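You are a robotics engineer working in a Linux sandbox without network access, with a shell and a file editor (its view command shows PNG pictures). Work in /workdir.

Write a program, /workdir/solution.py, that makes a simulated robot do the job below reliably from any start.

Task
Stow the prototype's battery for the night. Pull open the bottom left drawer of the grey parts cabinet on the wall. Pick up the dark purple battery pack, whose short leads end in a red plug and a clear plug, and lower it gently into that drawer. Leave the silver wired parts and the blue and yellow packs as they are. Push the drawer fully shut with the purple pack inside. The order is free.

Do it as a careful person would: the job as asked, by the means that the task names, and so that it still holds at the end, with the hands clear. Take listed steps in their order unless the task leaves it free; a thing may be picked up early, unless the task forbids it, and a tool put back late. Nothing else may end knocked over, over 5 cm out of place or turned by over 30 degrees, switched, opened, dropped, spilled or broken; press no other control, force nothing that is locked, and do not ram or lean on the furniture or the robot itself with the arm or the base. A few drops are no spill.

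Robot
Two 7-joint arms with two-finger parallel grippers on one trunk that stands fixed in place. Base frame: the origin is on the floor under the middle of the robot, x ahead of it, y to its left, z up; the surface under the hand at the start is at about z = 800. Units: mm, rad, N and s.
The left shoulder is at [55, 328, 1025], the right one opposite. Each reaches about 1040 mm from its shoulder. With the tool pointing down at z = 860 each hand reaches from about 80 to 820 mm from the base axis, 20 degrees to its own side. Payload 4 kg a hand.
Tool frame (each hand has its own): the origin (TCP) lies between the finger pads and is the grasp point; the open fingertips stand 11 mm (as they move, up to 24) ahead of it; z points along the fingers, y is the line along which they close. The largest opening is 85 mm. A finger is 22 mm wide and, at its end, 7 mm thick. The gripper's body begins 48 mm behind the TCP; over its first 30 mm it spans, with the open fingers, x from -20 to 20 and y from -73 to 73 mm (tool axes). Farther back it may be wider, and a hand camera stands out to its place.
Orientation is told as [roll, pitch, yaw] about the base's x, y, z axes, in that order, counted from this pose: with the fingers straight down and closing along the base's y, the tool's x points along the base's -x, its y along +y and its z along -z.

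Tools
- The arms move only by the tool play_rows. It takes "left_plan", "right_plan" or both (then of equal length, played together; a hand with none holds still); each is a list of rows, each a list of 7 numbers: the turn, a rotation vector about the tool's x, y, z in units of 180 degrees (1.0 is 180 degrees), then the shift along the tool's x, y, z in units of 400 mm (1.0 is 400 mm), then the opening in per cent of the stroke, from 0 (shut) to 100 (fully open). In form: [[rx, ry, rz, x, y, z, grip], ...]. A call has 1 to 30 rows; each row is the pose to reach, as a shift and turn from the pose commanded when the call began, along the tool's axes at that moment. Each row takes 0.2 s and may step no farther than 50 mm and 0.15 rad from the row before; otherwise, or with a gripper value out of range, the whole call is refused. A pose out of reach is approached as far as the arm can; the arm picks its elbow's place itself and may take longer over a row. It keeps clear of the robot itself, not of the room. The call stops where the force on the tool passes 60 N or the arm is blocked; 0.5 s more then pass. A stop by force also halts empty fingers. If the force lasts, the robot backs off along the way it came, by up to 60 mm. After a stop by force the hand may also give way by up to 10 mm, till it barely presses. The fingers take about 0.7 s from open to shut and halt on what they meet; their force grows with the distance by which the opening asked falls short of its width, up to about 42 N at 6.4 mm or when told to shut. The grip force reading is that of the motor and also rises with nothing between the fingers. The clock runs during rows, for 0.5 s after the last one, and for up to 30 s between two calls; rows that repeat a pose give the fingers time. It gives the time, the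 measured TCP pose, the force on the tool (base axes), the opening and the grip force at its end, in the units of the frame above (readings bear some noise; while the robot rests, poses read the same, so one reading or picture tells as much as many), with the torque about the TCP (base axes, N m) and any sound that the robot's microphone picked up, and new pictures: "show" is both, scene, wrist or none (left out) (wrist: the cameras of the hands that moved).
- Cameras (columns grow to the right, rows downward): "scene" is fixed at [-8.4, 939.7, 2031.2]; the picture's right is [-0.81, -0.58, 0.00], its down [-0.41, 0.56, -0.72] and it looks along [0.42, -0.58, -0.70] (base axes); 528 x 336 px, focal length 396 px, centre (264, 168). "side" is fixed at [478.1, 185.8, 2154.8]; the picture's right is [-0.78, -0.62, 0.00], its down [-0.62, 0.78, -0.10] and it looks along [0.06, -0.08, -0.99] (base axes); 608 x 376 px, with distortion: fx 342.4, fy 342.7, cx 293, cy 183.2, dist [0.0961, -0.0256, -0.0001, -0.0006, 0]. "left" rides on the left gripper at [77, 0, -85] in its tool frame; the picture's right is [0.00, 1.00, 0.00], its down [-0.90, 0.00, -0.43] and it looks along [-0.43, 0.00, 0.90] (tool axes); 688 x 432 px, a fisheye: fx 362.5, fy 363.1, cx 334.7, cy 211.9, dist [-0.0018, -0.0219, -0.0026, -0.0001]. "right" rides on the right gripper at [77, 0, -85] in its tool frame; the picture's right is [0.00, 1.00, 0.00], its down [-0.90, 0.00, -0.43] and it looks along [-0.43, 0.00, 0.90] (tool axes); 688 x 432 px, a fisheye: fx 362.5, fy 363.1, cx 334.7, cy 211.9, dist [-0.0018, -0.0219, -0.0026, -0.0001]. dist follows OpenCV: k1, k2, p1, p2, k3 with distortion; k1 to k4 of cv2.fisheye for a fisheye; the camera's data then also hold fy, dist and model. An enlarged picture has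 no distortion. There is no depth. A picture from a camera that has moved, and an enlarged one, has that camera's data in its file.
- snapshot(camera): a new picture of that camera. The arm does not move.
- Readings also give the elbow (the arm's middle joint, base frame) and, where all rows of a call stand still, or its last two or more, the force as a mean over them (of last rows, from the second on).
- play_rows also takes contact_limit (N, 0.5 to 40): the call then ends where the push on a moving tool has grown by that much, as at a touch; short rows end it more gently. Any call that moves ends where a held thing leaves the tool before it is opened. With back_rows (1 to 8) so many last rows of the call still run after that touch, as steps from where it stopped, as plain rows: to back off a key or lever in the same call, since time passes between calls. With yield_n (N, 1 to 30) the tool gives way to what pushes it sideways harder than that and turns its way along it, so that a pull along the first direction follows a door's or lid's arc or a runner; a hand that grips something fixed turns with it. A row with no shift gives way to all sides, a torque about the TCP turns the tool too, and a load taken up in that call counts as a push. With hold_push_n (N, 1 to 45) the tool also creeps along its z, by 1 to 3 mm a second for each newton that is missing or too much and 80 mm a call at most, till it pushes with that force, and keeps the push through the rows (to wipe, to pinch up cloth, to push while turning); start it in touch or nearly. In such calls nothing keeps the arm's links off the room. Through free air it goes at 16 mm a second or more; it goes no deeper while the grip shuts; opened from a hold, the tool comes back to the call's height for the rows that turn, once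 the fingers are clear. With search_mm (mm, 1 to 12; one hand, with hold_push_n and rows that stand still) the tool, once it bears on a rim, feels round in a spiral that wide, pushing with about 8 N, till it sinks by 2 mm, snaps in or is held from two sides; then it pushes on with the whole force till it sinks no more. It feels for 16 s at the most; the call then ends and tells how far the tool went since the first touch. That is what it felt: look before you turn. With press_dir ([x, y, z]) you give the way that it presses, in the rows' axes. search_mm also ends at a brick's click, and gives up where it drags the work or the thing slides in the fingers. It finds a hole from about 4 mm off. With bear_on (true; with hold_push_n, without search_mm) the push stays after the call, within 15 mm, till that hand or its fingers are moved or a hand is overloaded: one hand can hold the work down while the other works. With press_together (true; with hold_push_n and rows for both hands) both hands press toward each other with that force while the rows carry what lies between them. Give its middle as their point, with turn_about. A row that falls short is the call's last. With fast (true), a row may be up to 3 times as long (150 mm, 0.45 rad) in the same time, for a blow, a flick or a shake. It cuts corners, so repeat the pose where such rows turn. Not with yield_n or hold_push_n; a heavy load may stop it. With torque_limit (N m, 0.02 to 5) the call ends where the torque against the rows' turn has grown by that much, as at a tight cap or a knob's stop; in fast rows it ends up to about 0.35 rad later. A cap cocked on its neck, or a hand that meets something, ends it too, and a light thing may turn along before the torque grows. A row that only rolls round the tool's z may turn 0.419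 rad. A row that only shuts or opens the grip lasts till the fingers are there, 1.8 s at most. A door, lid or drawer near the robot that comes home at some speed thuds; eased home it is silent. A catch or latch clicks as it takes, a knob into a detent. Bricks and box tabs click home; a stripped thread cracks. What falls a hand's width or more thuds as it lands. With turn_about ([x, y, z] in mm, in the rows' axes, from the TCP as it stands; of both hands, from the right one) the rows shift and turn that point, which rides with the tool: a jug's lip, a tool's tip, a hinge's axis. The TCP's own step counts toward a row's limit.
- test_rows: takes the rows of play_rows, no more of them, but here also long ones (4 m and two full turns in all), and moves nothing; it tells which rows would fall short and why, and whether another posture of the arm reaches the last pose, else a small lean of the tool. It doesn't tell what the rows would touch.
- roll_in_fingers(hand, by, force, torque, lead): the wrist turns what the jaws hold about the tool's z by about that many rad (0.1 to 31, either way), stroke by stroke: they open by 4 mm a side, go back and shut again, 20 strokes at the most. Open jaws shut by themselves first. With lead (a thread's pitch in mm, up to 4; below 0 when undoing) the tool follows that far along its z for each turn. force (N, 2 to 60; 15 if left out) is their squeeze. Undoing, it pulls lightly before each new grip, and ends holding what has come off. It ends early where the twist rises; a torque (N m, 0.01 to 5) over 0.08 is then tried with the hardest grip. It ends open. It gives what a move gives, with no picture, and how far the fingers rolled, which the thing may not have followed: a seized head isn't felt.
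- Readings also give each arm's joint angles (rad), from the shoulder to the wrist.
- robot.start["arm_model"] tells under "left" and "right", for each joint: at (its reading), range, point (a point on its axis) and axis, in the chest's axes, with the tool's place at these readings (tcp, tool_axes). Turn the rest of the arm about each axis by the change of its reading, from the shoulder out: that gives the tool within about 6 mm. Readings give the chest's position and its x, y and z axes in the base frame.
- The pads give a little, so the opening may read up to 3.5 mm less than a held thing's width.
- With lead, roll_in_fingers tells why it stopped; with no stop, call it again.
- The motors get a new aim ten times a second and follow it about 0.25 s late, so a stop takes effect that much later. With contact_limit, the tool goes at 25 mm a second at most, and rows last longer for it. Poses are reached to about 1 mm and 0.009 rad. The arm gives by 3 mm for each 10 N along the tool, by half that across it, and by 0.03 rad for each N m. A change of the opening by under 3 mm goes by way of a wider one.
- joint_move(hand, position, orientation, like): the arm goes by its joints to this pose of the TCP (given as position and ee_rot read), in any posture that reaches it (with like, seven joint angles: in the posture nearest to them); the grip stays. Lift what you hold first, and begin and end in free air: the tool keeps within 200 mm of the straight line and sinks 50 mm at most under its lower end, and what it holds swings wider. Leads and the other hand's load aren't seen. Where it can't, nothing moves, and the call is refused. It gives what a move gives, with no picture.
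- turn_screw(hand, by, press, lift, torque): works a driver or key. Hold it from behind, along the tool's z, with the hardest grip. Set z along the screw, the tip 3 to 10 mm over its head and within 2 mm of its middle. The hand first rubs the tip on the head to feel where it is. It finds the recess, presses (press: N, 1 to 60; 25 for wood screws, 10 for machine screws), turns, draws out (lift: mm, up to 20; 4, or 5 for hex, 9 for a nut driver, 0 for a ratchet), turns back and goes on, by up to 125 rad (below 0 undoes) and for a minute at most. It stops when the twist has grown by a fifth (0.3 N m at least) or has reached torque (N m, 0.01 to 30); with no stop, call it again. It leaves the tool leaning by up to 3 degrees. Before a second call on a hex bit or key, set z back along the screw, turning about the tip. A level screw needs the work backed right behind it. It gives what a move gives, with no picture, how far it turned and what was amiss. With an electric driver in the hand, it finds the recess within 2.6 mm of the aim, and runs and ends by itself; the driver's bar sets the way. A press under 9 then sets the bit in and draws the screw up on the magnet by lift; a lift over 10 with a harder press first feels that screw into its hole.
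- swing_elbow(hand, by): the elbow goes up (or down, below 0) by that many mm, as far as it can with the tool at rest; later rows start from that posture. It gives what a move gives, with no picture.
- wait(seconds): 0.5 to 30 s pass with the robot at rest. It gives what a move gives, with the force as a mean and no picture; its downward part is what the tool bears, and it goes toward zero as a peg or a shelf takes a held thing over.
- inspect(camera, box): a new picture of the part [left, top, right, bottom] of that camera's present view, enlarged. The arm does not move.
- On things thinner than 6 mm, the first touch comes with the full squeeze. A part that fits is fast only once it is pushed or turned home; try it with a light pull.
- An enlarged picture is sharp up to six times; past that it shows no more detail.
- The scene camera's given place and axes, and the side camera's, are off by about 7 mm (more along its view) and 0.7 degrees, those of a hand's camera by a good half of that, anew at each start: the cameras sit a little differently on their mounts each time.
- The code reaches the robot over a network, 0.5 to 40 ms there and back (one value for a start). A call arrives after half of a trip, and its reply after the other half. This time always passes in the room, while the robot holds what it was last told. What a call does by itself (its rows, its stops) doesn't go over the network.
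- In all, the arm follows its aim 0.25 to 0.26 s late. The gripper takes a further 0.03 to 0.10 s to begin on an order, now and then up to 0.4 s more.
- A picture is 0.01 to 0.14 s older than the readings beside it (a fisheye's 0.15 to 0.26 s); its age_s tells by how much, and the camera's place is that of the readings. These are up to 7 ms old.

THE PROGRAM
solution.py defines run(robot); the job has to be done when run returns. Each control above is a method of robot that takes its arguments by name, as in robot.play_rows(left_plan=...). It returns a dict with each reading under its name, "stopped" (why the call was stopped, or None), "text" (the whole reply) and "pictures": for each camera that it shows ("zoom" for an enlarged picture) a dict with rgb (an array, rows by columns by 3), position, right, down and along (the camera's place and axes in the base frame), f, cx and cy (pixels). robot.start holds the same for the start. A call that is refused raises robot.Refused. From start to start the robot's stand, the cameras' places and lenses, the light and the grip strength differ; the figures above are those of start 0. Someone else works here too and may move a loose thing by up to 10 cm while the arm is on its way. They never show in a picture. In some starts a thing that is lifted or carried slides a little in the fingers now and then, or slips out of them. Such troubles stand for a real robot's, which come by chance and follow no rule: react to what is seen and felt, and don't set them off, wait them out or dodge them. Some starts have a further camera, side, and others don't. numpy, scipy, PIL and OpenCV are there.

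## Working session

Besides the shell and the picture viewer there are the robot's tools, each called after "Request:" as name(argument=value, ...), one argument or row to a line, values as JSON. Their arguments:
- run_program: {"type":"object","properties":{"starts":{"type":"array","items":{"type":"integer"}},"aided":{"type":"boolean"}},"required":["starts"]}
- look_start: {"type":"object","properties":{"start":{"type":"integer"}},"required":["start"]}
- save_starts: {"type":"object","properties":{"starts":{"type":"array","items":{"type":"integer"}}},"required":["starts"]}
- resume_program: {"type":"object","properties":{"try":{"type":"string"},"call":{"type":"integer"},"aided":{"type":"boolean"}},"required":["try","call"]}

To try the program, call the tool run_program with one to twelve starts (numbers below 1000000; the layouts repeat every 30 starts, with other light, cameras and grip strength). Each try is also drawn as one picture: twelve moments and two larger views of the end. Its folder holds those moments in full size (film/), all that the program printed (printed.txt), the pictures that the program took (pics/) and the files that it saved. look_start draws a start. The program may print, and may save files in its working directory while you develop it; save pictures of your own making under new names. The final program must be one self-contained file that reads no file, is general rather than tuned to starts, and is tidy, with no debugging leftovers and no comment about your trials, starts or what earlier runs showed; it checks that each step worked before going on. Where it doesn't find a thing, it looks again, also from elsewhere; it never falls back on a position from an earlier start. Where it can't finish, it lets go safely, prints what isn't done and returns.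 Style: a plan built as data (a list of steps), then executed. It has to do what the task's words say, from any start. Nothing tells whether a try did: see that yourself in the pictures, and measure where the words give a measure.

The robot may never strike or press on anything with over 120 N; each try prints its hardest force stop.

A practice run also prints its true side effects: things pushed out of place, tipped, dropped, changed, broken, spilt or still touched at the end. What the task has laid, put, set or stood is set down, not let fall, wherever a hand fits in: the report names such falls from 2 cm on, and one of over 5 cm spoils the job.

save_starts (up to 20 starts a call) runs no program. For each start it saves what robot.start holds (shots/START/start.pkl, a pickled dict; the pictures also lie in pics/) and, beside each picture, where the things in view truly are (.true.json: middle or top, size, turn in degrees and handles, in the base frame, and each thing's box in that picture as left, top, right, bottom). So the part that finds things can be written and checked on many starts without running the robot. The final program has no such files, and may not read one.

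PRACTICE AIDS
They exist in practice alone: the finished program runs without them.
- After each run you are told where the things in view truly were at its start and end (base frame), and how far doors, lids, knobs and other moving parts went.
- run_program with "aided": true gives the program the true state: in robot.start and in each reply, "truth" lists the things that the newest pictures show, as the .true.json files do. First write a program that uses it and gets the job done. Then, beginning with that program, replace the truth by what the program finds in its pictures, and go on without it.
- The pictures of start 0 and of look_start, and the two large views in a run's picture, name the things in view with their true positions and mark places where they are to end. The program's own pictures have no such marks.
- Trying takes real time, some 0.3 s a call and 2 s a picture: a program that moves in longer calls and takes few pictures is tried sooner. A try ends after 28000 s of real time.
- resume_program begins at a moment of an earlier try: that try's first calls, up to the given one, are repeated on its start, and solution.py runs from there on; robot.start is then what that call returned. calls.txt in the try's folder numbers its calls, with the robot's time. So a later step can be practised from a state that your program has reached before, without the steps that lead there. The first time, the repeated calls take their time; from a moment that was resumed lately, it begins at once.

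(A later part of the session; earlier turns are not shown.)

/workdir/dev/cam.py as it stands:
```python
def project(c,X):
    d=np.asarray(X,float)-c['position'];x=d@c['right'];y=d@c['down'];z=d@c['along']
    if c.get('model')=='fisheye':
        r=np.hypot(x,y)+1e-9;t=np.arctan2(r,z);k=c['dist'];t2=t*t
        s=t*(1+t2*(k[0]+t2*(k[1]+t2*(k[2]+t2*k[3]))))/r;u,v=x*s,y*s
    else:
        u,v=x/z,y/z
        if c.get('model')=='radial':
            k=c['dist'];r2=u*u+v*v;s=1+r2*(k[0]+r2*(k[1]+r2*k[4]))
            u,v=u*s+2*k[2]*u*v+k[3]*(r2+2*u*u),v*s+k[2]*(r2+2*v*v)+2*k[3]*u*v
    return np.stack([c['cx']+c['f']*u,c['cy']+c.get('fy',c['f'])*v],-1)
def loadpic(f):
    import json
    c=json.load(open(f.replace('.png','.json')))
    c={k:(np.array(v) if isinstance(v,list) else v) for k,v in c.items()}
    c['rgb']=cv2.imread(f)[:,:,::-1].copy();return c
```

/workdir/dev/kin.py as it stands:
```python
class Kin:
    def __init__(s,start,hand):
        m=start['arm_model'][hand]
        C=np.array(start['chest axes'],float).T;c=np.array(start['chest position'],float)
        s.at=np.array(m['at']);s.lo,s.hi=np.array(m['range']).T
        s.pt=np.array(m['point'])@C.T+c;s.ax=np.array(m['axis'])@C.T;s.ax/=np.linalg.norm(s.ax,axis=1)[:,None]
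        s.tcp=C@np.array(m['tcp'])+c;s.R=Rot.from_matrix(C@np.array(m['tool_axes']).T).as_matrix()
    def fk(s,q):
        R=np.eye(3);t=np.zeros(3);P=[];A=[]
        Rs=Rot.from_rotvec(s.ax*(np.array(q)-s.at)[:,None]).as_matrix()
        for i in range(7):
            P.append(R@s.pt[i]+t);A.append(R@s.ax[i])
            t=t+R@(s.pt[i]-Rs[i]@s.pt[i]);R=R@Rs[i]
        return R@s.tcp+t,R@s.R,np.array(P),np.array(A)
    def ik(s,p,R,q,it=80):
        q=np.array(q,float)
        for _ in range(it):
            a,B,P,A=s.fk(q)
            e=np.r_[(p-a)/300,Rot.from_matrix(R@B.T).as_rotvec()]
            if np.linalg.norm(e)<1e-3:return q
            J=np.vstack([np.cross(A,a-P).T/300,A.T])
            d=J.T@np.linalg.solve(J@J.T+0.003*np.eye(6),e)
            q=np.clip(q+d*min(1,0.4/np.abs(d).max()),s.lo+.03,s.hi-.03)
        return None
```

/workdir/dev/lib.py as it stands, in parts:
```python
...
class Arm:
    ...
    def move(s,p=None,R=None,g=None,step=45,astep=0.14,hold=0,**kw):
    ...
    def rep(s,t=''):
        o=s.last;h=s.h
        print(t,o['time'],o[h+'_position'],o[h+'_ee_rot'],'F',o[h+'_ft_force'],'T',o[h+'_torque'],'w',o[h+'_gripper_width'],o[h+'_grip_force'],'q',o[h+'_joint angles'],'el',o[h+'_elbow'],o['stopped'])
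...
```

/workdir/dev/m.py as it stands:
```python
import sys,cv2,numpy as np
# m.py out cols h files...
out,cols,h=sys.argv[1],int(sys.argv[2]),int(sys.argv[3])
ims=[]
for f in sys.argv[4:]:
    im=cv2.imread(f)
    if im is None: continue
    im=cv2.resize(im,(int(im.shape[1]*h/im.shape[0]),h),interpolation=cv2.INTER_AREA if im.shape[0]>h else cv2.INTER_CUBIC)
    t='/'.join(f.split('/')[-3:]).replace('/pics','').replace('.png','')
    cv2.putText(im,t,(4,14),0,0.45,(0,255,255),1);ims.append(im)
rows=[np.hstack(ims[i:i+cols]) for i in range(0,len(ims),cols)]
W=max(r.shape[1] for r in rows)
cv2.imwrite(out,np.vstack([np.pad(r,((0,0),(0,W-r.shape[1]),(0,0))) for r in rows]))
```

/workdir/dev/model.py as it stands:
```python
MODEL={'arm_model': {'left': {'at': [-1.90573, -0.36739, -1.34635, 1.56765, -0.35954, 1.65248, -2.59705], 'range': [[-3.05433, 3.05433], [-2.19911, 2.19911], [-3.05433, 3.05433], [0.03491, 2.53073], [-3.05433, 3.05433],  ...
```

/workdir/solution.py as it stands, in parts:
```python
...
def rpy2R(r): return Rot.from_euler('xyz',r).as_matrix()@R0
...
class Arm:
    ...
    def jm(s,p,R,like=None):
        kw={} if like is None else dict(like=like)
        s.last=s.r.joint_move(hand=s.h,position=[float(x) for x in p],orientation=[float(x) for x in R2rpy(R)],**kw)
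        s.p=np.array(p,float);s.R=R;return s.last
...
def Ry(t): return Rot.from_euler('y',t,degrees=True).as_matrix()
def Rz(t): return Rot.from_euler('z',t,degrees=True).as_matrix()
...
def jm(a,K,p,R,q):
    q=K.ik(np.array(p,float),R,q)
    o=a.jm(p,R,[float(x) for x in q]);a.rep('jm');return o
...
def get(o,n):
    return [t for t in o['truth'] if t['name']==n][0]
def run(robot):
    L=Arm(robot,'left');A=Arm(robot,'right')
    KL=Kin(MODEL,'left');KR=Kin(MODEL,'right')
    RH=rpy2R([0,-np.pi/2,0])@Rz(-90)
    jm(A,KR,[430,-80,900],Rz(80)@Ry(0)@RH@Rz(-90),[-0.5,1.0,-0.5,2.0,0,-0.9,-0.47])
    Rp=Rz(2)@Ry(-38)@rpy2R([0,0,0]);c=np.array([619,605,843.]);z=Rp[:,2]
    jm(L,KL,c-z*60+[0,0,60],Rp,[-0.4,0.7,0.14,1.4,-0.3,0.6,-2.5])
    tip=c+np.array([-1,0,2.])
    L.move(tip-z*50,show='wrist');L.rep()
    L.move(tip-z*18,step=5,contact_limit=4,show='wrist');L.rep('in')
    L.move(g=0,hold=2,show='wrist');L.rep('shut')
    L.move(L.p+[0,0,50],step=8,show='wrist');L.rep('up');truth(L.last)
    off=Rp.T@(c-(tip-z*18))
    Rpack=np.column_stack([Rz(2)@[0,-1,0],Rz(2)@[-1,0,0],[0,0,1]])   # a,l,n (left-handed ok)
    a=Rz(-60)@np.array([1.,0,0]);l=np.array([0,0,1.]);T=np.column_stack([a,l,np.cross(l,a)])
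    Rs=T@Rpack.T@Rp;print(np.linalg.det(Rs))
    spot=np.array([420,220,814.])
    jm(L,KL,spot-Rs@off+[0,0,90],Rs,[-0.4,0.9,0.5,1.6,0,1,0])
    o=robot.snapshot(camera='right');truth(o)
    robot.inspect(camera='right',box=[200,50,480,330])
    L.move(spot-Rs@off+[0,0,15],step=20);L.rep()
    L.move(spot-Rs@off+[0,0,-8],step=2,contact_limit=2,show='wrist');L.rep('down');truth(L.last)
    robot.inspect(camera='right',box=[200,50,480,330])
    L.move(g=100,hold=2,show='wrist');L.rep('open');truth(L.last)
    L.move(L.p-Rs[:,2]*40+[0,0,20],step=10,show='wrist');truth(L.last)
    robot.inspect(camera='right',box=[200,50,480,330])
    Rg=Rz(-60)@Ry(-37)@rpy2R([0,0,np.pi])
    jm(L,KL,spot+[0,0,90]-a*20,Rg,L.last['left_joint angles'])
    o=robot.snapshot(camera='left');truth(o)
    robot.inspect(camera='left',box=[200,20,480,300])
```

View /workdir/view/a.png

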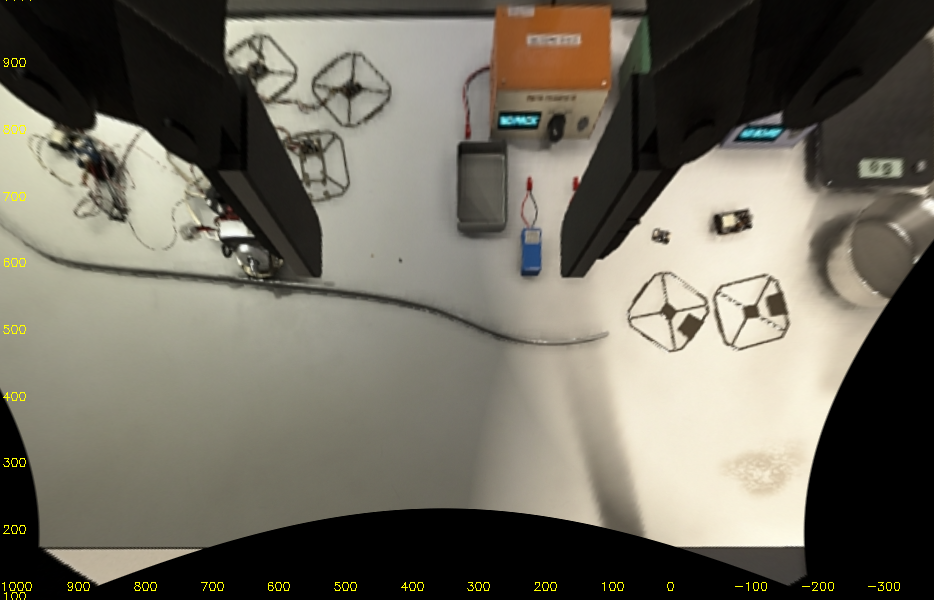

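```bash
cd /workdir; python3 - <<'E'
s=open('solution.py').read()
s=s.replace("Rz(-60)","Rz(180)").replace("[420,220,814.]","[400,380,814.]").replace("[-0.4,0.9,0.5,1.6,0,1,0]","[0.67,0.87,0.37,1.94,0.73,0.9,-2.56]").replace("Rg,L.last['left_joint angles']","Rg,[0.33,1.08,0.93,1.35,-0.48,1.67,-2.5]")
s=s.replace("jm(A,KR,[430,-80,900],Rz(80)@Ry(0)@RH@Rz(-90),[-0.5,1.0,-0.5,2.0,0,-0.9,-0.47])","jm(A,KR,[560,-60,930],Rz(105)@Ry(-65)@rpy2R([0,0,np.pi]),[-0.387, 1.15, -0.272, 2.196, 1.627, -1.306, 0.169])")
open('solution.py','w').write(s)
E
```

```text
(no output)
```

Request:
resume_program(
  try="004_start0",
  call=15,
  aided=true,
)

```text
start 0: the program ran to its end; ended at 67 s after 18 calls; force stops 0; side effects: none; picture: runs/007_start0/film.png
truly, at the start (base frame, mm): bottom left parts cabinet drawer middle [955.0, 76.0, 1089.0], slid to 0.0 (shut 0.0, open 125.0); purple battery pack middle [619.0, 605.0, 843.0], turned -88.0 degrees; bottom left parts cabinet drawer inside top [956.0, 76.0, 1072.0], turned -90.0 degrees; parts dish middle [600.0, -295.0, 821.0], turned -90.0 degrees; bare spare frame middle [534.0, -130.0, 801.0], turned -20.0 degrees; red battery plug middle [608.0, 541.0, 846.0], turned 162.0 degrees; blue spare pack middle [620.0, 205.0, 808.0], turned 0.0 degrees
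truly, at the end (base frame, mm): bottom left parts cabinet drawer middle [830.0, 76.0, 1089.0], slid to 124.8 (shut 0.0, open 125.0); purple battery pack middle [399.0, 381.0, 814.0], turned -180.0 degrees; bottom left parts cabinet drawer inside top [832.0, 76.0, 1072.0], turned -90.0 degrees; black sleeved pack cable middle [433.0, 391.0, 827.0]; red balance lead middle [445.0, 379.0, 810.0]; black pack lead middle [392.0, 373.0, 808.0]; red pack lead middle [392.0, 373.0, 807.0]; clear balance plug middle [471.0, 375.0, 814.0], turned 179.0 degrees; red battery plug middle [336.0, 381.0, 823.0], turned 9.0 degrees; bare spare frame middle [535.0, -4.0, 801.0], turned -70.0 degrees; bare spare frame middle [534.0, -130.0, 801.0], turned -20.0 degrees; spare controller board middle [665.0, -95.0, 806.0], turned -80.0 degrees; spare distance sensor middle [650.0, 5.0, 802.0], turned -104.0 degrees; spare distance sensor middle [675.0, 50.0, 802.0], turned -82.0 degrees; yellow spare pack middle [620.0, 135.0, 808.0], turned 0.0 degrees; sensor tester start key middle [780.0, -21.0, 824.0], slid to -0.0 (shut 0.0, open 2.0)
truly, parts that move: bottom left parts cabinet drawer slides from 0 (shut) to 125 (open) mm: 0 at the start, 0 to 124.8 on the way, 124.8 at the end; bottom third parts cabinet drawer slides from 0 (shut) to 125 (open) mm: 0 at the start, 0 to 0 on the way, 0 at the end; third third parts cabinet drawer slides from 0 (shut) to 125 (open) mm: 0 at the start, 0 to 0 on the way, 0 at the end; bottom second parts cabinet drawer slides from 0 (shut) to 125 (open) mm: 0 at the start, 0 to 0 on the way, 0 at the end; third second parts cabinet drawer slides from 0 (shut) to 125 (open) mm: 0 at the start, 0 to 0 on the way, 0 at the end; programmer press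 arm turns from 0 (shut) to 100 (open) degrees: 100 at the start, 100 to 100 on the way, 100 at the end; second third parts cabinet drawer slides from 0 (shut) to 125 (open) mm: 0 at the start, 0 to 0 on the way, 0 at the end; second second parts cabinet drawer slides from 0 (shut) to 125 (open) mm: 0 at the start, 0 to 0 on the way, 0 at the end
: [446.0, 381.0, 805.0]}
     {'name': 'red battery plug', 'centre': [336.0, 381.0, 823.0], 'size': [7.0, 4.0, 18.0], 'yaw': 9.0, 'tilt': 107, 'foot_top_z': [817.0, 830.0]}
     {'name': 'clear balance plug', 'centre': [471.0, 375.0, 814.0], 'size': [18.0, 7.0, 21.0], 'yaw': 179.0, 'tilt': 64, 'foot_top_z': [802.0, 827.0]}
     {'name': 'bottom left parts cabinet drawer', 'centre': [830.0, 76.0, 1089.0], 'now': 124.8}
     {'name': 'purple battery pack', 'centre': [399.0, 381.0, 814.0], 'size': [63.0, 28.0, 16.0], 'yaw': -180.0, 'tilt': 89, 'foot_top_z': [800.0, 828.0]}
     {'name': 'bottom left parts cabinet drawer inside', 'size': [83.0, 145.0], 'yaw': -90.0}
     {'name': 'black sleeved pack cable', 'centre': [433.0, 391.0, 827.0]}
     {'name': 'red balance lead', 'centre': [445.0, 379.0, 810.0]}
     {'name': 'black balance lead', 'centre': [445.0, 380.0, 809.0]}
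     {'name': 'black balance lead', 'centre': [446.0, 381.0, 807.0]}
     {'name': 'red battery plug', 'centre': [336.0, 381.0, 823.0], 'size': [7.0, 4.0, 18.0], 'yaw': 9.0, 'tilt': 107, 'foot_top_z': [817.0, 830.0]}
     {'name': 'black balance lead', 'centre': [446.0, 381.0, 805.0]}
     {'name': 'clear balance plug', 'centre': [471.0, 375.0, 814.0], 'size': [18.0, 7.0, 21.0], 'yaw': 179.0, 'tilt': 64, 'foot_top_z': [802.0, 827.0]}
jm 66.8 [420.0, 380.4, 903.8] [0.0, 0.647, 0.001] F [0.0, 0.5, -0.3] T [0.0, 0.07, -0.01] w 85.1 0.1 q [0.407, 0.935, 0.979, 1.438, -0.41, 1.717, -2.513] el [377.8, 203.1, 1271.2] None
     {'name': 'bottom left parts cabinet drawer', 'centre': [830.0, 76.0, 1089.0], 'now': 124.8}
     {'name': 'purple battery pack', 'centre': [399.0, 381.0, 814.0], 'size': [63.0, 28.0, 16.0], 'yaw': -180.0, 'tilt': 89, 'foot_top_z': [800.0, 828.0]}
     {'name': 'bottom left parts cabinet drawer inside', 'size': [83.0, 145.0], 'yaw': -90.0}
     {'name': 'black sleeved pack cable', 'centre': [433.0, 391.0, 827.0]}
     {'name': 'red balance lead', 'centre': [445.0, 379.0, 810.0]}
     {'name': 'black balance lead', 'centre': [445.0, 380.0, 809.0]}
     {'name': 'black balance lead', 'centre': [446.0, 381.0, 807.0]}
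     {'name': 'black balance lead', 'centre': [446.0, 381.0, 805.0]}
     {'name': 'clear balance plug', 'centre': [471.0, 375.0, 814.0], 'size': [18.0, 7.0, 21.0], 'yaw': 179.0, 'tilt': 64, 'foot_top_z': [802.0, 827.0]}
     {'name': 'red battery plug', 'centre': [336.0, 381.0, 823.0], 'size': [7.0, 4.0, 18.0], 'yaw': 9.0, 'tilt': 107, 'foot_top_z': [817.0, 830.0]}
```

```bash
cd /workdir; grep -v -E "balance lead|cabinet drawer" runs/007_start0/printed.txt | cut -c1-200 | sed -n 5,32p; P=runs/007_start0/pics; Z=($P/*zoom.png); F=($P/*left.png); python3 dev/m.py view/a.png 4 380 ${Z[@]: -4}  ${F[@]: -7:1} ${F[@]: -6:1} ${F[@]: -4:1} ; python3 dev/m.py view/b.png 3 300 ${F[@]: -3}; python3 -c "
import cv2,numpy as np
a=cv2.imread('view/a.png');b=cv2.imread('view/b.png');W=max(a.shape[1],b.shape[1])
cv2.imwrite('view/a.png',np.vstack([np.pad(r,((0,0),(0,W-r.shape[1]),(0,0))) for r in (a,b)]))"
```

```text
shut 46.8 [607.1, 604.7, 860.4] [0.002, -0.667, 0.033] F [-0.8, -0.5, 2.5] T [-0.05, -0.03, 0.02] w 63.2 41.6 q [-0.962, 0.726, -0.475, 1.831, -0.698, 0.113, -1.819] el [214.5, 559.6, 1336.7] None
up 48.7 [608.7, 604.2, 908.6] [0.004, -0.665, 0.033] F [0.3, 0.1, -1.4] T [0.03, 0.0, 0.02] w 63.2 41.3 q [-0.873, 0.604, -0.339, 1.792, -0.693, 0.269, -1.904] el [207.6, 514.7, 1371.7] None
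     {'name': 'purple battery pack', 'centre': [621.0, 605.0, 892.0], 'size': [63.0, 28.0, 16.0], 'yaw': -88.0, 'tilt': 0, 'foot_top_z': [883.0, 900.0]}
     {'name': 'black sleeved pack cable', 'centre': [606.0, 638.0, 882.0]}
     {'name': 'red battery plug', 'centre': [617.0, 550.0, 882.0], 'size': [7.0, 4.0, 18.0], 'yaw': 154.0, 'tilt': 59, 'foot_top_z': [875.0, 889.0]}
     {'name': 'clear balance plug', 'centre': [617.0, 676.0, 897.0], 'size': [18.0, 7.0, 21.0], 'yaw': -151.0, 'tilt': 85, 'foot_top_z': [893.0, 901.0]}
1.0000000000000002
jm 55.9 [400.5, 364.1, 915.7] [0.0, 0.902, -1.573] F [0.2, 0.4, 0.1] T [0.01, 0.03, -0.01] w 63.2 41.1 q [0.819, 0.607, 0.382, 2.009, 0.646, 1.119, -2.478] el [228.8, 158.4, 1366.1] None
     {'name': 'purple battery pack', 'centre': [400.0, 381.0, 903.0], 'size': [63.0, 28.0, 16.0], 'yaw': -180.0, 'tilt': 89, 'foot_top_z': [889.0, 918.0]}
     {'name': 'black sleeved pack cable', 'centre': [434.0, 391.0, 917.0]}
     {'name': 'red battery plug', 'centre': [335.0, 379.0, 899.0], 'size': [7.0, 4.0, 18.0], 'yaw': 8.0, 'tilt': 98, 'foot_top_z': [894.0, 904.0]}
     {'name': 'clear balance plug', 'centre': [472.0, 376.0, 905.0], 'size': [18.0, 7.0, 21.0], 'yaw': 179.0, 'tilt': 63, 'foot_top_z': [892.0, 918.0]}
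 57.4 [400.3, 363.6, 839.8] [-0.002, 0.906, -1.573] F [0.0, 0.0, -0.4] T [0.01, 0.03, 0.01] w 63.2 41.4 q [0.801, 0.792, 0.36, 2.032, 0.658, 0.951, -2.608] el [271.7, 119.2, 1318.7] None
STOP stopped in row 9 (left hand): the force on the tool changed by as much as was asked; the commanded pose now lies on the row's line, as far along as the tool got
down 59.8 [399.4, 364.1, 826.9] [-0.002, 0.906, -1.573] F [-0.8, 0.3, 0.2] T [-0.02, 0.03, 0.0] w 63.2 41.5 q [0.801, 0.826, 0.36, 2.037, 0.658, 0.922, -2.627] el [279.8, 109.4, 1306.4] stopped in row
     {'name': 'purple battery pack', 'centre': [399.0, 382.0, 815.0], 'size': [63.0, 28.0, 16.0], 'yaw': -180.0, 'tilt': 89, 'foot_top_z': [800.0, 829.0]}
     {'name': 'black sleeved pack cable', 'centre': [433.0, 391.0, 828.0]}
     {'name': 'red battery plug', 'centre': [333.0, 380.0, 808.0], 'size': [7.0, 4.0, 18.0], 'yaw': 12.0, 'tilt': 96, 'foot_top_z': [804.0, 813.0]}
     {'name': 'clear balance plug', 'centre': [471.0, 376.0, 816.0], 'size': [18.0, 7.0, 21.0], 'yaw': 179.0, 'tilt': 63, 'foot_top_z': [803.0, 829.0]}
open 61.3 [399.8, 363.4, 826.5] [-0.002, 0.906, -1.573] F [-0.5, 0.0, 0.4] T [0.01, -0.01, 0.01] w 85.1 0.0 q [0.801, 0.826, 0.36, 2.033, 0.656, 0.923, -2.625] el [279.8, 109.4, 1306.4] None
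     {'name': 'purple battery pack', 'centre': [399.0, 381.0, 814.0], 'size': [63.0, 28.0, 16.0], 'yaw': -180.0, 'tilt': 89, 'foot_top_z': [800.0, 828.0]}
     {'name': 'black sleeved pack cable', 'centre': [433.0, 391.0, 827.0]}
     {'name': 'red battery plug', 'centre': [336.0, 381.0, 823.0], 'size': [7.0, 4.0, 18.0], 'yaw': 9.0, 'tilt': 107, 'foot_top_z': [817.0, 830.0]}
     {'name': 'clear balance plug', 'centre': [471.0, 375.0, 814.0], 'size': [18.0, 7.0, 21.0], 'yaw': 179.0, 'tilt': 64, 'foot_top_z': [802.0, 827.0]}
     {'name': 'purple battery pack', 'centre': [399.0, 381.0, 814.0], 'size': [63.0, 28.0, 16.0], 'yaw': -180.0, 'tilt': 89, 'foot_top_z': [800.0, 828.0]}
     {'name': 'black sleeved pack cable', 'centre': [433.0, 391.0, 827.0]}
     {'name': 'red battery plug', 'centre': [336.0, 381.0, 823.0], 'size': [7.0, 4.0, 18.0], 'yaw': 9.0, 'tilt': 107, 'foot_top_z': [817.0, 830.0]}
     {'name': 'clear balance plug', 'centre': [471.0, 375.0, 814.0], 'size': [18.0, 7.0, 21.0], 'yaw': 179.0, 'tilt': 64, 'foot_top_z': [802.0, 827.0]}
```

View /workdir/view/a.png

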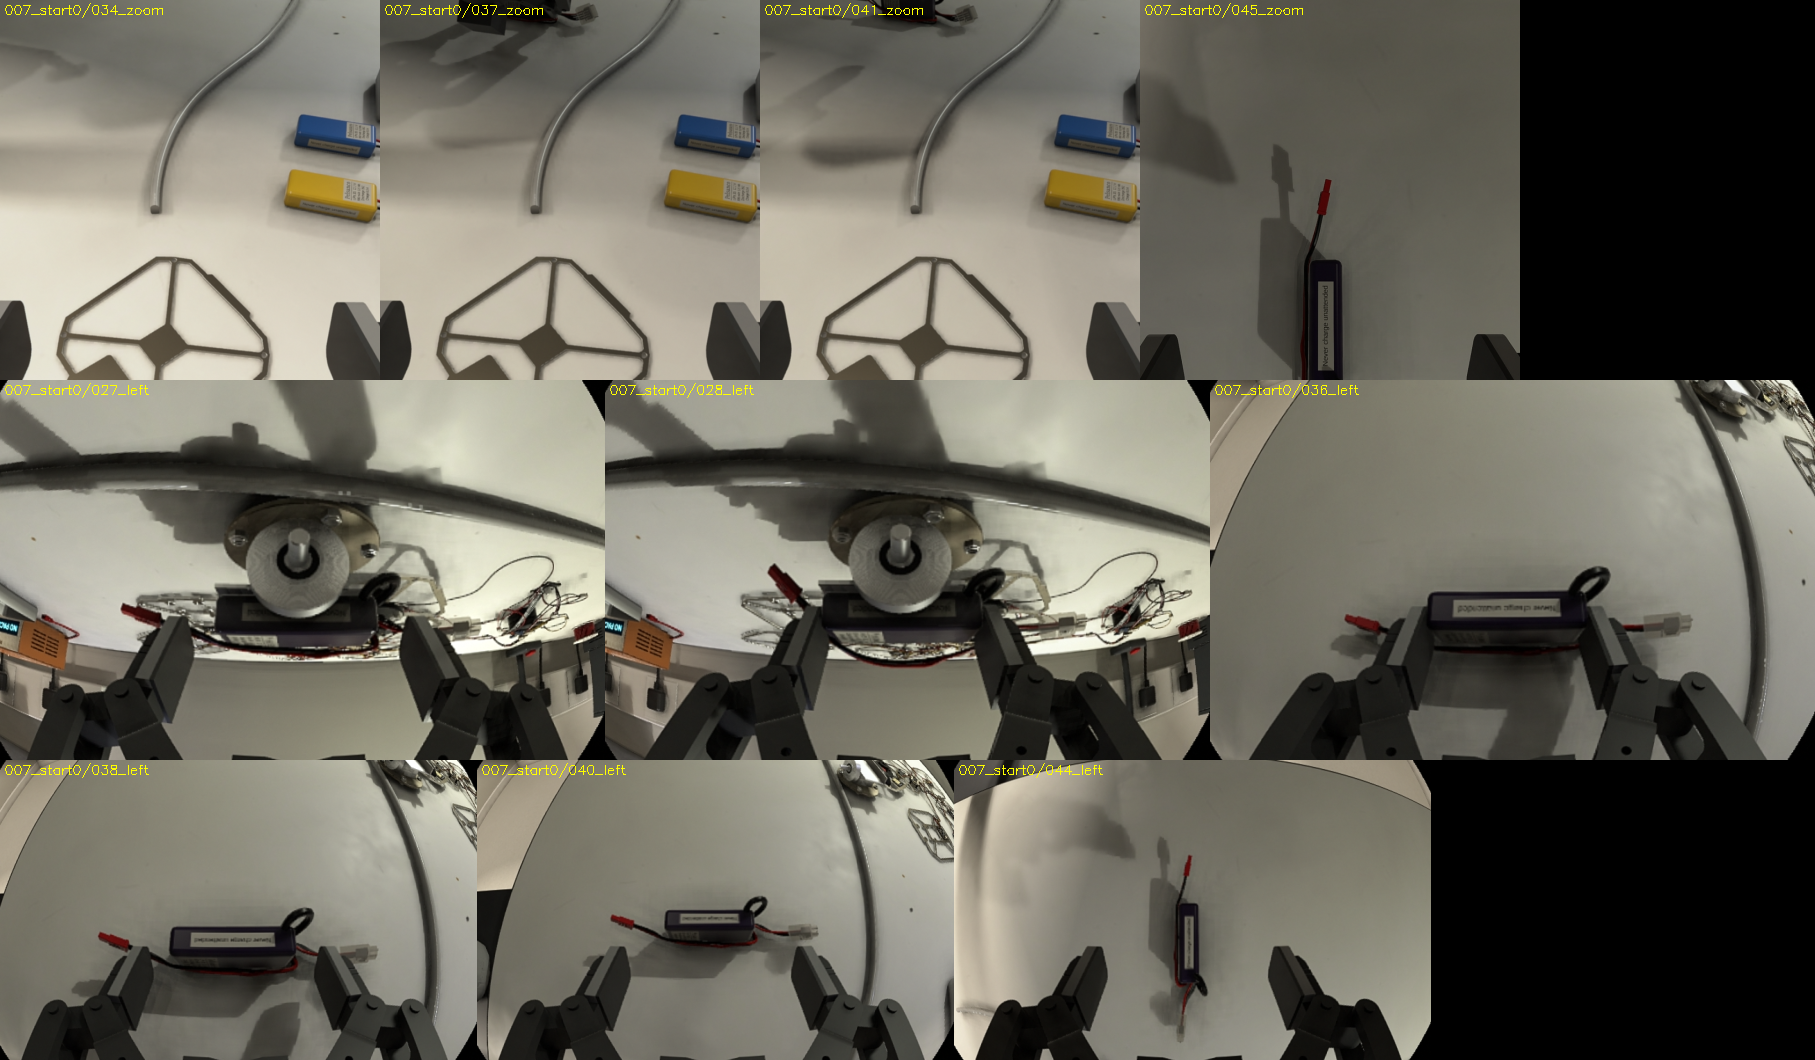

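```bash
cd /workdir; python3 - <<'E'
exec(open('/workdir/dev/lib.py').read());exec(open('/workdir/dev/cam.py').read())
def ortho(c,o,u,v,ur,vr,res,lab=20):
    U,V=np.meshgrid(np.arange(*ur,res),np.arange(*vr,res))
    uv=project(c,np.array(o)+U[...,None]*np.array(u)+V[...,None]*np.array(v)).astype('f4')
    im=cv2.remap(c['rgb'],uv[...,0],uv[...,1],2)[:,:,::-1].copy()
    im=(255*(im/255)**0.6).astype('u1')
    for a in range(int(np.ceil(ur[0]/lab))*lab,ur[1],lab):
        p=int((a-ur[0])/res);im[::4,p]=(0,255,255);cv2.putText(im,str(a),(p,12),0,.35,(0,0,255))
    for a in range(int(np.ceil(vr[0]/lab))*lab,vr[1],lab):
        p=int((a-vr[0])/res);im[p,::4]=(0,255,255);cv2.putText(im,str(a),(0,p),0,.35,(0,0,255))
    return im
R=rpy2R([-0.003,-0.22,0.037])
a=ortho(loadpic('runs/004_start0/pics/035_zoom.png'),[523,200.2,1023.1],R[:,0],R[:,2],(-110,130),(-200,40),0.4)
b=ortho(loadpic('runs/004_start0/pics/018_zoom.png'),[0,33,0],[1,0,0],[0,0,-1],(720,920),(-1280,-1040),0.4)
c=ortho(loadpic('runs/004_start0/pics/003_right.png'),[881,0,0],[0,-1,0],[0,0,-1],(-150,50),(-1280,-1040),0.4)
cv2.imwrite('view/a.png',np.hstack([a,b,c]))
E
```

```text
(no output)
```

View /workdir/view/a.png

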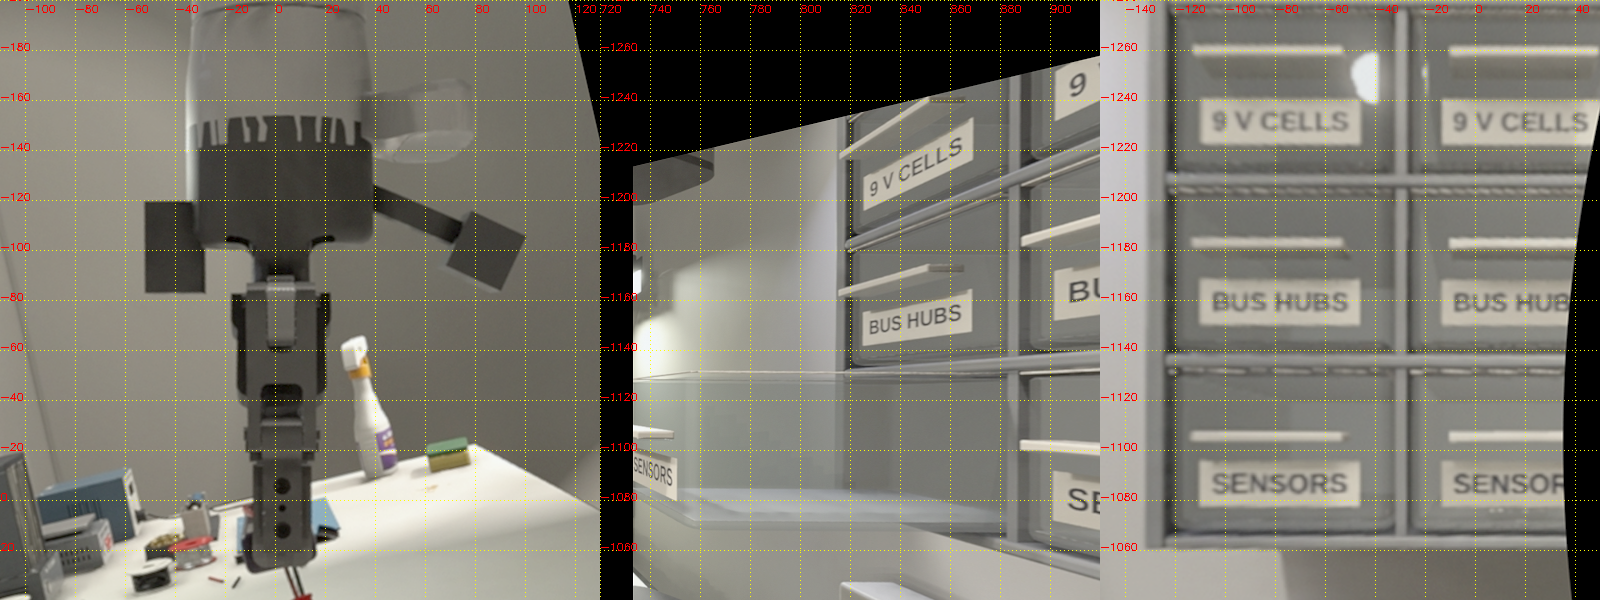

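```bash
cd /workdir; tail -2 runs/007_start0/calls.txt; cat dev/lib.py dev/kin.py dev/model.py > solution.py; cat >> solution.py <<'E'
def truth(o,names=('purple','plug','pack cable','bottom left parts cabinet drawer')):
    print('     ',[(t['name'][:9],t.get('centre'),t.get('yaw'),t.get('tilt'),t.get('now')) for t in o.get('truth',[]) if any(n in t['name'] for n in names) and 'inside' not in t['name']])
def run(robot):
    L=Arm(robot,'left');A=Arm(robot,'right')
    KL=Kin(MODEL,'left');KR=Kin(MODEL,'right')
    RH=rpy2R([0,-np.pi/2,0])@Rz(-90)
    jm(A,KR,[730,-110,1120],Rz(45)@RH,[-0.663, 1.286, -1.5,2.0,-0.07,-0.9,-0.47])
    t,al,a0,d=41,18,-8,12
    Rg=Rz(180)@Ry(-(t+al))@rpy2R([0,0,np.pi]);c=np.array([399,381,814.]);a=np.array([-1.,0,0])
    corner=c+a*a0+[0,0,14-d]
    tcp=corner+Rg[:,0]*11-Rg[:,2]*24
    L.move(tcp-Rg[:,2]*20+[0,0,40],Rg,g=50,show='wrist');L.rep()
    L.move(tcp,step=8,contact_limit=3,show='wrist');L.rep('in');truth(L.last)
    L.move(g=0,hold=2,show='wrist');L.rep('shut');truth(L.last)
    L.move(L.p+[0,0,60],step=15,show='wrist');L.rep('up');truth(L.last)
    off=Rg.T@(c-tcp)
    RP=Ry(-t)@rpy2R([0,0,np.pi])
    end=np.array([844,76,1072+31.5*np.sin(np.radians(al))+14*np.cos(np.radians(al))])
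    def at(dx,dz): return end+[dx,0,dz]-RP@off
    print(at(0,0))
    jm(L,KL,[600,150,1180],RP,[0.46,0.6,0.21,1.2,0.05,0.8,-0.37])
    L.move(at(-55,90),step=30,show='wrist');L.rep();truth(L.last)
    for dx,dz in ((-45,40),(-20,28),(0,22),(0,8),(0,-4)):
        L.move(at(dx,dz),step=4,contact_limit=2.5,show='wrist');L.rep(f'{dx},{dz}');truth(L.last)
        robot.inspect(camera='right',box=[170,60,470,300])
    L.move(g=21/0.85,hold=3,show='wrist');L.rep('open');truth(L.last)
    robot.inspect(camera='right',box=[170,60,470,300])
    L.move(L.p+[-15,0,45],step=10,show='wrist');L.rep('out');truth(L.last)
    L.move([650,200,1220],step=40,show='wrist');L.rep('out');truth(L.last)
    L.move([500,400,1150],step=40)
    jm(A,KR,[680,76,1104],RH,[0.63,0.84,-0.44,1.54,-0.9,-1.31,-0.7])
    A.move([726,76,1104],g=30,step=10,show='wrist');truth(A.last)
    A.move(g=0,hold=2);A.rep()
    A.move([830,76,1104],step=8,contact_limit=5,show='wrist');A.rep();truth(A.last)
    A.move([865,76,1104],step=3,contact_limit=5,show='wrist');A.rep();truth(A.last)
    A.move(g=30,hold=2)
    A.move([700,76,1104],show='wrist');truth(A.last)
    robot.inspect(camera='right',box=[220,60,450,260])
E
```

```text
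32 66.8 s snapshot
33 66.9 s inspect
```

Request:
resume_program(
  try="007_start0",
  call=33,
  aided=true,
)

```text
start 0: the program ran to its end; ended at 127 s after 30 calls; force stops 0; side effects: none; picture: runs/008_start0/film.png
truly, at the start (base frame, mm): bottom left parts cabinet drawer middle [955.0, 76.0, 1089.0], slid to 0.0 (shut 0.0, open 125.0); purple battery pack middle [619.0, 605.0, 843.0], turned -88.0 degrees; bottom left parts cabinet drawer inside top [956.0, 76.0, 1072.0], turned -90.0 degrees; parts dish middle [600.0, -295.0, 821.0], turned -90.0 degrees; bare spare frame middle [534.0, -130.0, 801.0], turned -20.0 degrees; red battery plug middle [608.0, 541.0, 846.0], turned 162.0 degrees; blue spare pack middle [620.0, 205.0, 808.0], turned 0.0 degrees
truly, at the end (base frame, mm): bottom left parts cabinet drawer middle [955.0, 76.0, 1089.0], slid to 0.0 (shut 0.0, open 125.0); purple battery pack middle [967.0, 77.0, 1086.0], turned 0.0 degrees; clear balance plug middle [896.0, 83.0, 1086.0], turned -1.0 degrees; spare distance sensor middle [904.0, -21.0, 1074.0], turned -90.0 degrees; black sleeved pack cable middle [934.0, 68.0, 1099.0]; spare distance sensor middle [936.0, -21.0, 1074.0], turned -94.0 degrees; spare bus hub board middle [956.0, 75.0, 1147.0], turned 0.0 degrees; third left parts cabinet drawer middle [955.0, 76.0, 1162.0], slid to 0.0 (shut 0.0, open 125.0); sensor tester press arm middle [896.0, 15.0, 936.0], turned to 100.0 degrees (shut 0.0, open 100.0); bottom second parts cabinet drawer middle [955.0, -21.0, 1089.0], slid to 0.0 (shut 0.0, open 125.0); black pack lead middle [974.0, 85.0, 1083.0]; red pack lead middle [974.0, 86.0, 1082.0]; spare bus hub board middle [956.0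, -22.0, 1147.0], turned 0.0 degrees; third second parts cabinet drawer middle [955.0, -21.0, 1162.0], slid to 0.0 (shut 0.0, open 125.0); second left parts cabinet drawer middle [955.0, 76.0, 1235.0], slid to 0.0 (shut 0.0, open 125.0); block battery middle [956.0, 75.0, 1242.0], turned -90.0 degrees
truly, parts that move: bottom left parts cabinet drawer slides from 0 (shut) to 125 (open) mm: 0 at the start, 0 to 124.8 on the way, 0 at the end; bottom third parts cabinet drawer slides from 0 (shut) to 125 (open) mm: 0 at the start, 0 to 0 on the way, 0 at the end; third third parts cabinet drawer slides from 0 (shut) to 125 (open) mm: 0 at the start, 0 to 0 on the way, 0 at the end; bottom second parts cabinet drawer slides from 0 (shut) to 125 (open) mm: 0 at the start, 0 to 0 on the way, 0 at the end; third second parts cabinet drawer slides from 0 (shut) to 125 (open) mm: 0 at the start, 0 to 0 on the way, 0 at the end; programmer press arm turns from 0 (shut) to 100 (open) degrees: 100 at the start, 100 to 100 on the way, 100 at the end; second third parts cabinet drawer slides from 0 (shut) to 125 (open) mm: 0 at the start, 0 to 0 on the way, 0 at the end; second second parts cabinet drawer slides from 0 (shut) to 125 (open) mm: 0 at the start, 0 to 0 on the way, 0 at the end
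910.0, 73.0, 1105.0], 115.0, 119, None)]
out 107.2 [650.4, 199.0, 1217.8] [0.002, 0.714, -3.138] F [0.1, -1.0, 1.1] T [0.0, -0.01, 0.01] w 20.9 0.0 q [0.497, 0.227, 0.237, 1.295, 0.166, 0.941, -0.339] el [145.2, 290.4, 1434.2] None
      [('bottom le', [841.0, 76.0, 1089.0], None, None, 113.5), ('purple ba', [854.0, 77.0, 1086.0], 0.0, 90, None), ('black sle', [821.0, 68.0, 1099.0], None, None, None), ('clear bal', [783.0, 83.0, 1086.0], 0.0, 64, None)]
jm 113.5 [679.9, 75.9, 1104.3] [-1.571, -0.002, 1.571] F [0.2, 0.4, 0.0] T [0.01, 0.01, -0.04] w 85.2 0.1 q [0.642, 0.824, -0.459, 1.59, -0.92, -1.36, -0.757] el [311.6, -151.5, 1314.7] None
      [('bottom le', [852.0, 76.0, 1089.0], None, None, 103.3), ('purple ba', [864.0, 77.0, 1086.0], 0.0, 90, None), ('clear bal', [793.0, 83.0, 1086.0], -1.0, 64, None), ('black sle', [831.0, 68.0, 1099.0], None, None, None), ('red batte', [920.0, 73.0, 1106.0], 122.0, 119, None)]
 116.6 [726.2, 75.0, 1103.0] [-1.571, 0.0, 1.567] F [0.2, 0.2, 0.0] T [0.0, 0.0, 0.01] w 0.0 33.7 q [0.604, 0.869, -0.435, 1.475, -0.888, -1.267, -0.721] el [329.7, -152.0, 1296.2] None
 121.3 [830.8, 76.0, 1102.3] [-1.571, 0.0, 1.567] F [-0.2, 0.0, 0.8] T [-0.01, -0.03, 0.0] w 0.0 33.8 q [0.545, 1.007, -0.391, 1.136, -0.864, -1.042, -0.595] el [363.2, -149.5, 1251.3] None
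      [('bottom le', [945.0, 76.0, 1089.0], None, None, 10.1), ('purple ba', [957.0, 77.0, 1086.0], 0.0, 90, None), ('clear bal', [886.0, 83.0, 1086.0], -1.0, 64, None), ('black sle', [924.0, 68.0, 1099.0], None, None, None)]
STOP stopped in row 6 (right hand): the force on the tool changed by as much as was asked; the commanded pose now lies on the row's line, as far along as the tool got
 123.0 [841.1, 75.8, 1104.5] [-1.571, 0.0, 1.567] F [-0.1, -0.1, 0.7] T [-0.02, 0.02, 0.01] w 0.0 31.9 q [0.541, 1.019, -0.389, 1.098, -0.869, -1.016, -0.576] el [368.8, -151.9, 1247.5] stopped in row 6 (right hand): the force on the tool changed by as much as was asked; the commanded pose now lies on the row's line, as far along as the tool got
      [('bottom le', [955.0, 76.0, 1089.0], None, None, -0.0), ('purple ba', [967.0, 77.0, 1086.0], 0.0, 90, None), ('clear bal', [896.0, 83.0, 1086.0], -1.0, 64, None), ('black sle', [934.0, 68.0, 1099.0], None, None, None)]
      [('bottom le', [955.0, 76.0, 1089.0], None, None, 0.0), ('purple ba', [967.0, 77.0, 1086.0], 0.0, 90, None), ('clear bal', [896.0, 83.0, 1086.0], -1.0, 64, None), ('black sle', [934.0, 68.0, 1099.0], None, None, None)]
```

```bash
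cd /workdir; sed -E 's/ q \[.*//; s/, None//g' runs/008_start0/printed.txt | cut -c1-260 | head -32; P=runs/008_start0/pics; Z=($P/*zoom.png); F=($P/*left.png); python3 dev/m.py view/a.png 4 340 ${Z[@]: -7}; python3 dev/m.py view/b.png 3 320 ${F[@]: -13:3} ${F[@]: -9:1} ${F[@]: -7:1} ${F[@]: -4:4}
```

```text
jm 73.5 [730.2, -110.2, 1119.6] [-1.567, 0.002, 2.351] F [-0.1, -0.4, -0.1] T [0.01, 0.0, 0.0] w 85.2 0.0
 76.1 [440.7, 381.2, 889.1] [-0.005, 1.021, -0.007] F [-0.1, -0.1, -0.1] T [0.0, 0.02, 0.01] w 42.3 0.1
in 78.7 [423.3, 381.5, 836.7] [-0.005, 1.024, -0.007] F [-0.6, 0.4, 0.4] T [0.02, 0.01, 0.01] w 42.3 0.0
      [('bottom le', [830.0, 76.0, 1089.0], 124.8), ('purple ba', [399.0, 384.0, 814.0], -178.0, 90), ('black sle', [432.0, 394.0, 827.0]), ('clear bal', [470.0, 380.0, 814.0], -179.0, 64), ('red batte', [335.0, 379.0, 822.0], 12.0, 105)]
shut 80.3 [422.8, 380.8, 836.9] [-0.007, 1.023, -0.007] F [-0.5, 0.4, -0.1] T [-0.02, -0.01, 0.01] w 16.3 41.3
      [('bottom le', [830.0, 76.0, 1089.0], 124.8), ('purple ba', [396.0, 381.0, 814.0], 179.0, 90), ('black sle', [431.0, 387.0, 828.0]), ('clear bal', [468.0, 374.0, 814.0], 180.0, 64), ('red batte', [332.0, 379.0, 822.0], 8.0, 105)]
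up 81.8 [422.0, 380.4, 898.8] [-0.002, 1.033, -0.004] F [0.0, 0.2, -0.2] T [0.01, -0.04, 0.0] w 16.3 41.9
      [('bottom le', [830.0, 76.0, 1089.0], 124.8), ('purple ba', [395.0, 381.0, 876.0], 179.0, 90), ('black sle', [430.0, 387.0, 889.0]), ('clear bal', [467.0, 374.0, 876.0], -180.0, 65), ('red batte', [330.0, 378.0, 878.0], 1.0, 102)]
[ 829.56597055   76.         1124.75275478]
jm 89.4 [600.1, 150.3, 1179.7] [-0.003, 0.716, -3.14] F [-0.6, -0.5, -0.3] T [0.0, 0.04, -0.01] w 16.3 41.5
 91.4 [776.5, 76.9, 1214.2] [-0.003, 0.716, -3.14] F [0.9, -0.3, -0.8] T [0.0, 0.05, -0.04] w 16.3 41.5
      [('bottom le', [830.0, 76.0, 1089.0], 124.8), ('purple ba', [794.0, 77.0, 1184.0], 1.0, 90), ('black sle', [766.0, 70.0, 1208.0]), ('clear bal', [726.0, 82.0, 1206.0], 1.0, 47), ('red batte', [858.0, 82.0, 1167.0], -4.0, 84)]
-45,40 94.6 [784.0, 75.0, 1164.4] [-0.005, 0.716, -3.141] F [-0.1, 0.2, 0.0] T [0.02, 0.02, 0.0] w 16.3 41.3
      [('bottom le', [830.0, 76.0, 1089.0], 124.8), ('purple ba', [802.0, 75.0, 1135.0], 1.0, 90), ('black sle', [774.0, 69.0, 1158.0]), ('clear bal', [734.0, 81.0, 1156.0], 1.0, 47), ('red batte', [865.0, 79.0, 1119.0], -4.0, 86)]
-20,28 96.6 [810.2, 75.9, 1152.9] [-0.003, 0.716, -3.14] F [0.1, 0.1, 0.2] T [-0.02, 0.0, 0.02] w 16.3 41.6
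      [('bottom le', [830.0, 76.0, 1089.0], 124.8), ('purple ba', [828.0, 76.0, 1123.0], 0.0, 90), ('black sle', [800.0, 69.0, 1146.0]), ('clear bal', [760.0, 81.0, 1145.0], 1.0, 47), ('red batte', [892.0, 80.0, 1107.0], -4.0, 85)]
0,22 98.4 [829.4, 75.6, 1147.4] [-0.003, 0.716, -3.14] F [0.0, 0.4, -0.2] T [0.01, 0.01, 0.0] w 16.3 41.9
      [('bottom le', [845.0, 76.0, 1089.0], 110.2), ('purple ba', [848.0, 76.0, 1118.0], 0.0, 90), ('black sle', [819.0, 69.0, 1141.0]), ('clear bal', [779.0, 81.0, 1139.0], 1.0, 47), ('red batte', [910.0, 80.0, 1105.0], -146.0, 91)]
0,8 99.8 [829.0, 76.2, 1132.6] [-0.003, 0.716, -3.14] F [0.5, 0.1, 0.5] T [0.02, -0.02, -0.04] w 16.3 42.2
      [('bottom le', [845.0, 76.0, 1089.0], 109.9), ('purple ba', [847.0, 76.0, 1103.0], 0.0, 90), ('black sle', [819.0, 70.0, 1126.0]), ('clear bal', [784.0, 81.0, 1131.0], 1.0, 32), ('red batte', [910.0, 80.0, 1103.0], -178.0, 105)]
STOP stopped in row 3 (left hand): the force on the tool changed by as much as was asked; the commanded pose now lies on the row's line, as far along as the tool got
0,-4 101.4 [829.3, 76.4, 1124.2] [-0.005, 0.718, -3.142] F [-0.8, 0.4, 1.3] T [0.03, -0.05, -0.01] w 16.3 41.2
      [('bottom le', [842.0, 76.0, 1089.0], 113.3), ('purple ba', [847.0, 76.0, 1094.0], 0.0, 90), ('black sle', [819.0, 70.0, 1118.0]), ('clear bal', [782.0, 82.0, 1119.0], 2.0, 39), ('red batte', [908.0, 84.0, 1101.0], 142.0, 117)]
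open 103.0 [828.5, 75.6, 1124.2] [-0.005, 0.718, -3.142] F [-0.7, 0.2, 0.3] T [0.0, 0.02, 0.0] w 20.9 0.2
      [('bottom le', [841.0, 76.0, 1089.0], 113.5), ('purple ba', [854.0, 77.0, 1086.0], 0.0, 90), ('black sle', [821.0, 68.0, 1099.0]), ('clear bal', [783.0, 83.0, 1086.0], 0.0, 64), ('red batte', [910.0, 74.0, 1105.0], 114.0, 119)]
out 104.7 [814.2, 74.9, 1169.2] [-0.005, 0.718, -3.142] F [0.6, 0.2, 0.1] T [-0.02, -0.02, 0.01] w 20.9 0.2
      [('bottom le', [841.0, 76.0, 1089.0], 113.5), ('purple ba', [854.0, 77.0, 1086.0], 0.0, 90), ('black sle', [821.0, 68.0, 1099.0]), ('clear bal', [783.0, 83.0, 1086.0], 0.0, 64), ('red batte', [910.0, 73.0, 1105.0], 115.0, 119)]
out 107.2 [650.4, 199.0, 1217.8] [0.002, 0.714, -3.138] F [0.1, -1.0, 1.1] T [0.0, -0.01, 0.01] w 20.9 0.0
      [('bottom le', [841.0, 76.0, 1089.0], 113.5), ('purple ba', [854.0, 77.0, 1086.0], 0.0, 90), ('black sle', [821.0, 68.0, 1099.0]), ('clear bal', [783.0, 83.0, 1086.0], 0.0, 64)]
jm 113.5 [679.9, 75.9, 1104.3] [-1.571, -0.002, 1.571] F [0.2, 0.4, 0.0] T [0.01, 0.01, -0.04] w 85.2 0.1
      [('bottom le', [852.0, 76.0, 1089.0], 103.3), ('purple ba', [864.0, 77.0, 1086.0], 0.0, 90), ('clear bal', [793.0, 83.0, 1086.0], -1.0, 64), ('black sle', [831.0, 68.0, 1099.0]), ('red batte', [920.0, 73.0, 1106.0], 122.0, 119)]
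 116.6 [726.2, 75.0, 1103.0] [-1.571, 0.0, 1.567] F [0.2, 0.2, 0.0] T [0.0, 0.0, 0.01] w 0.0 33.7
```

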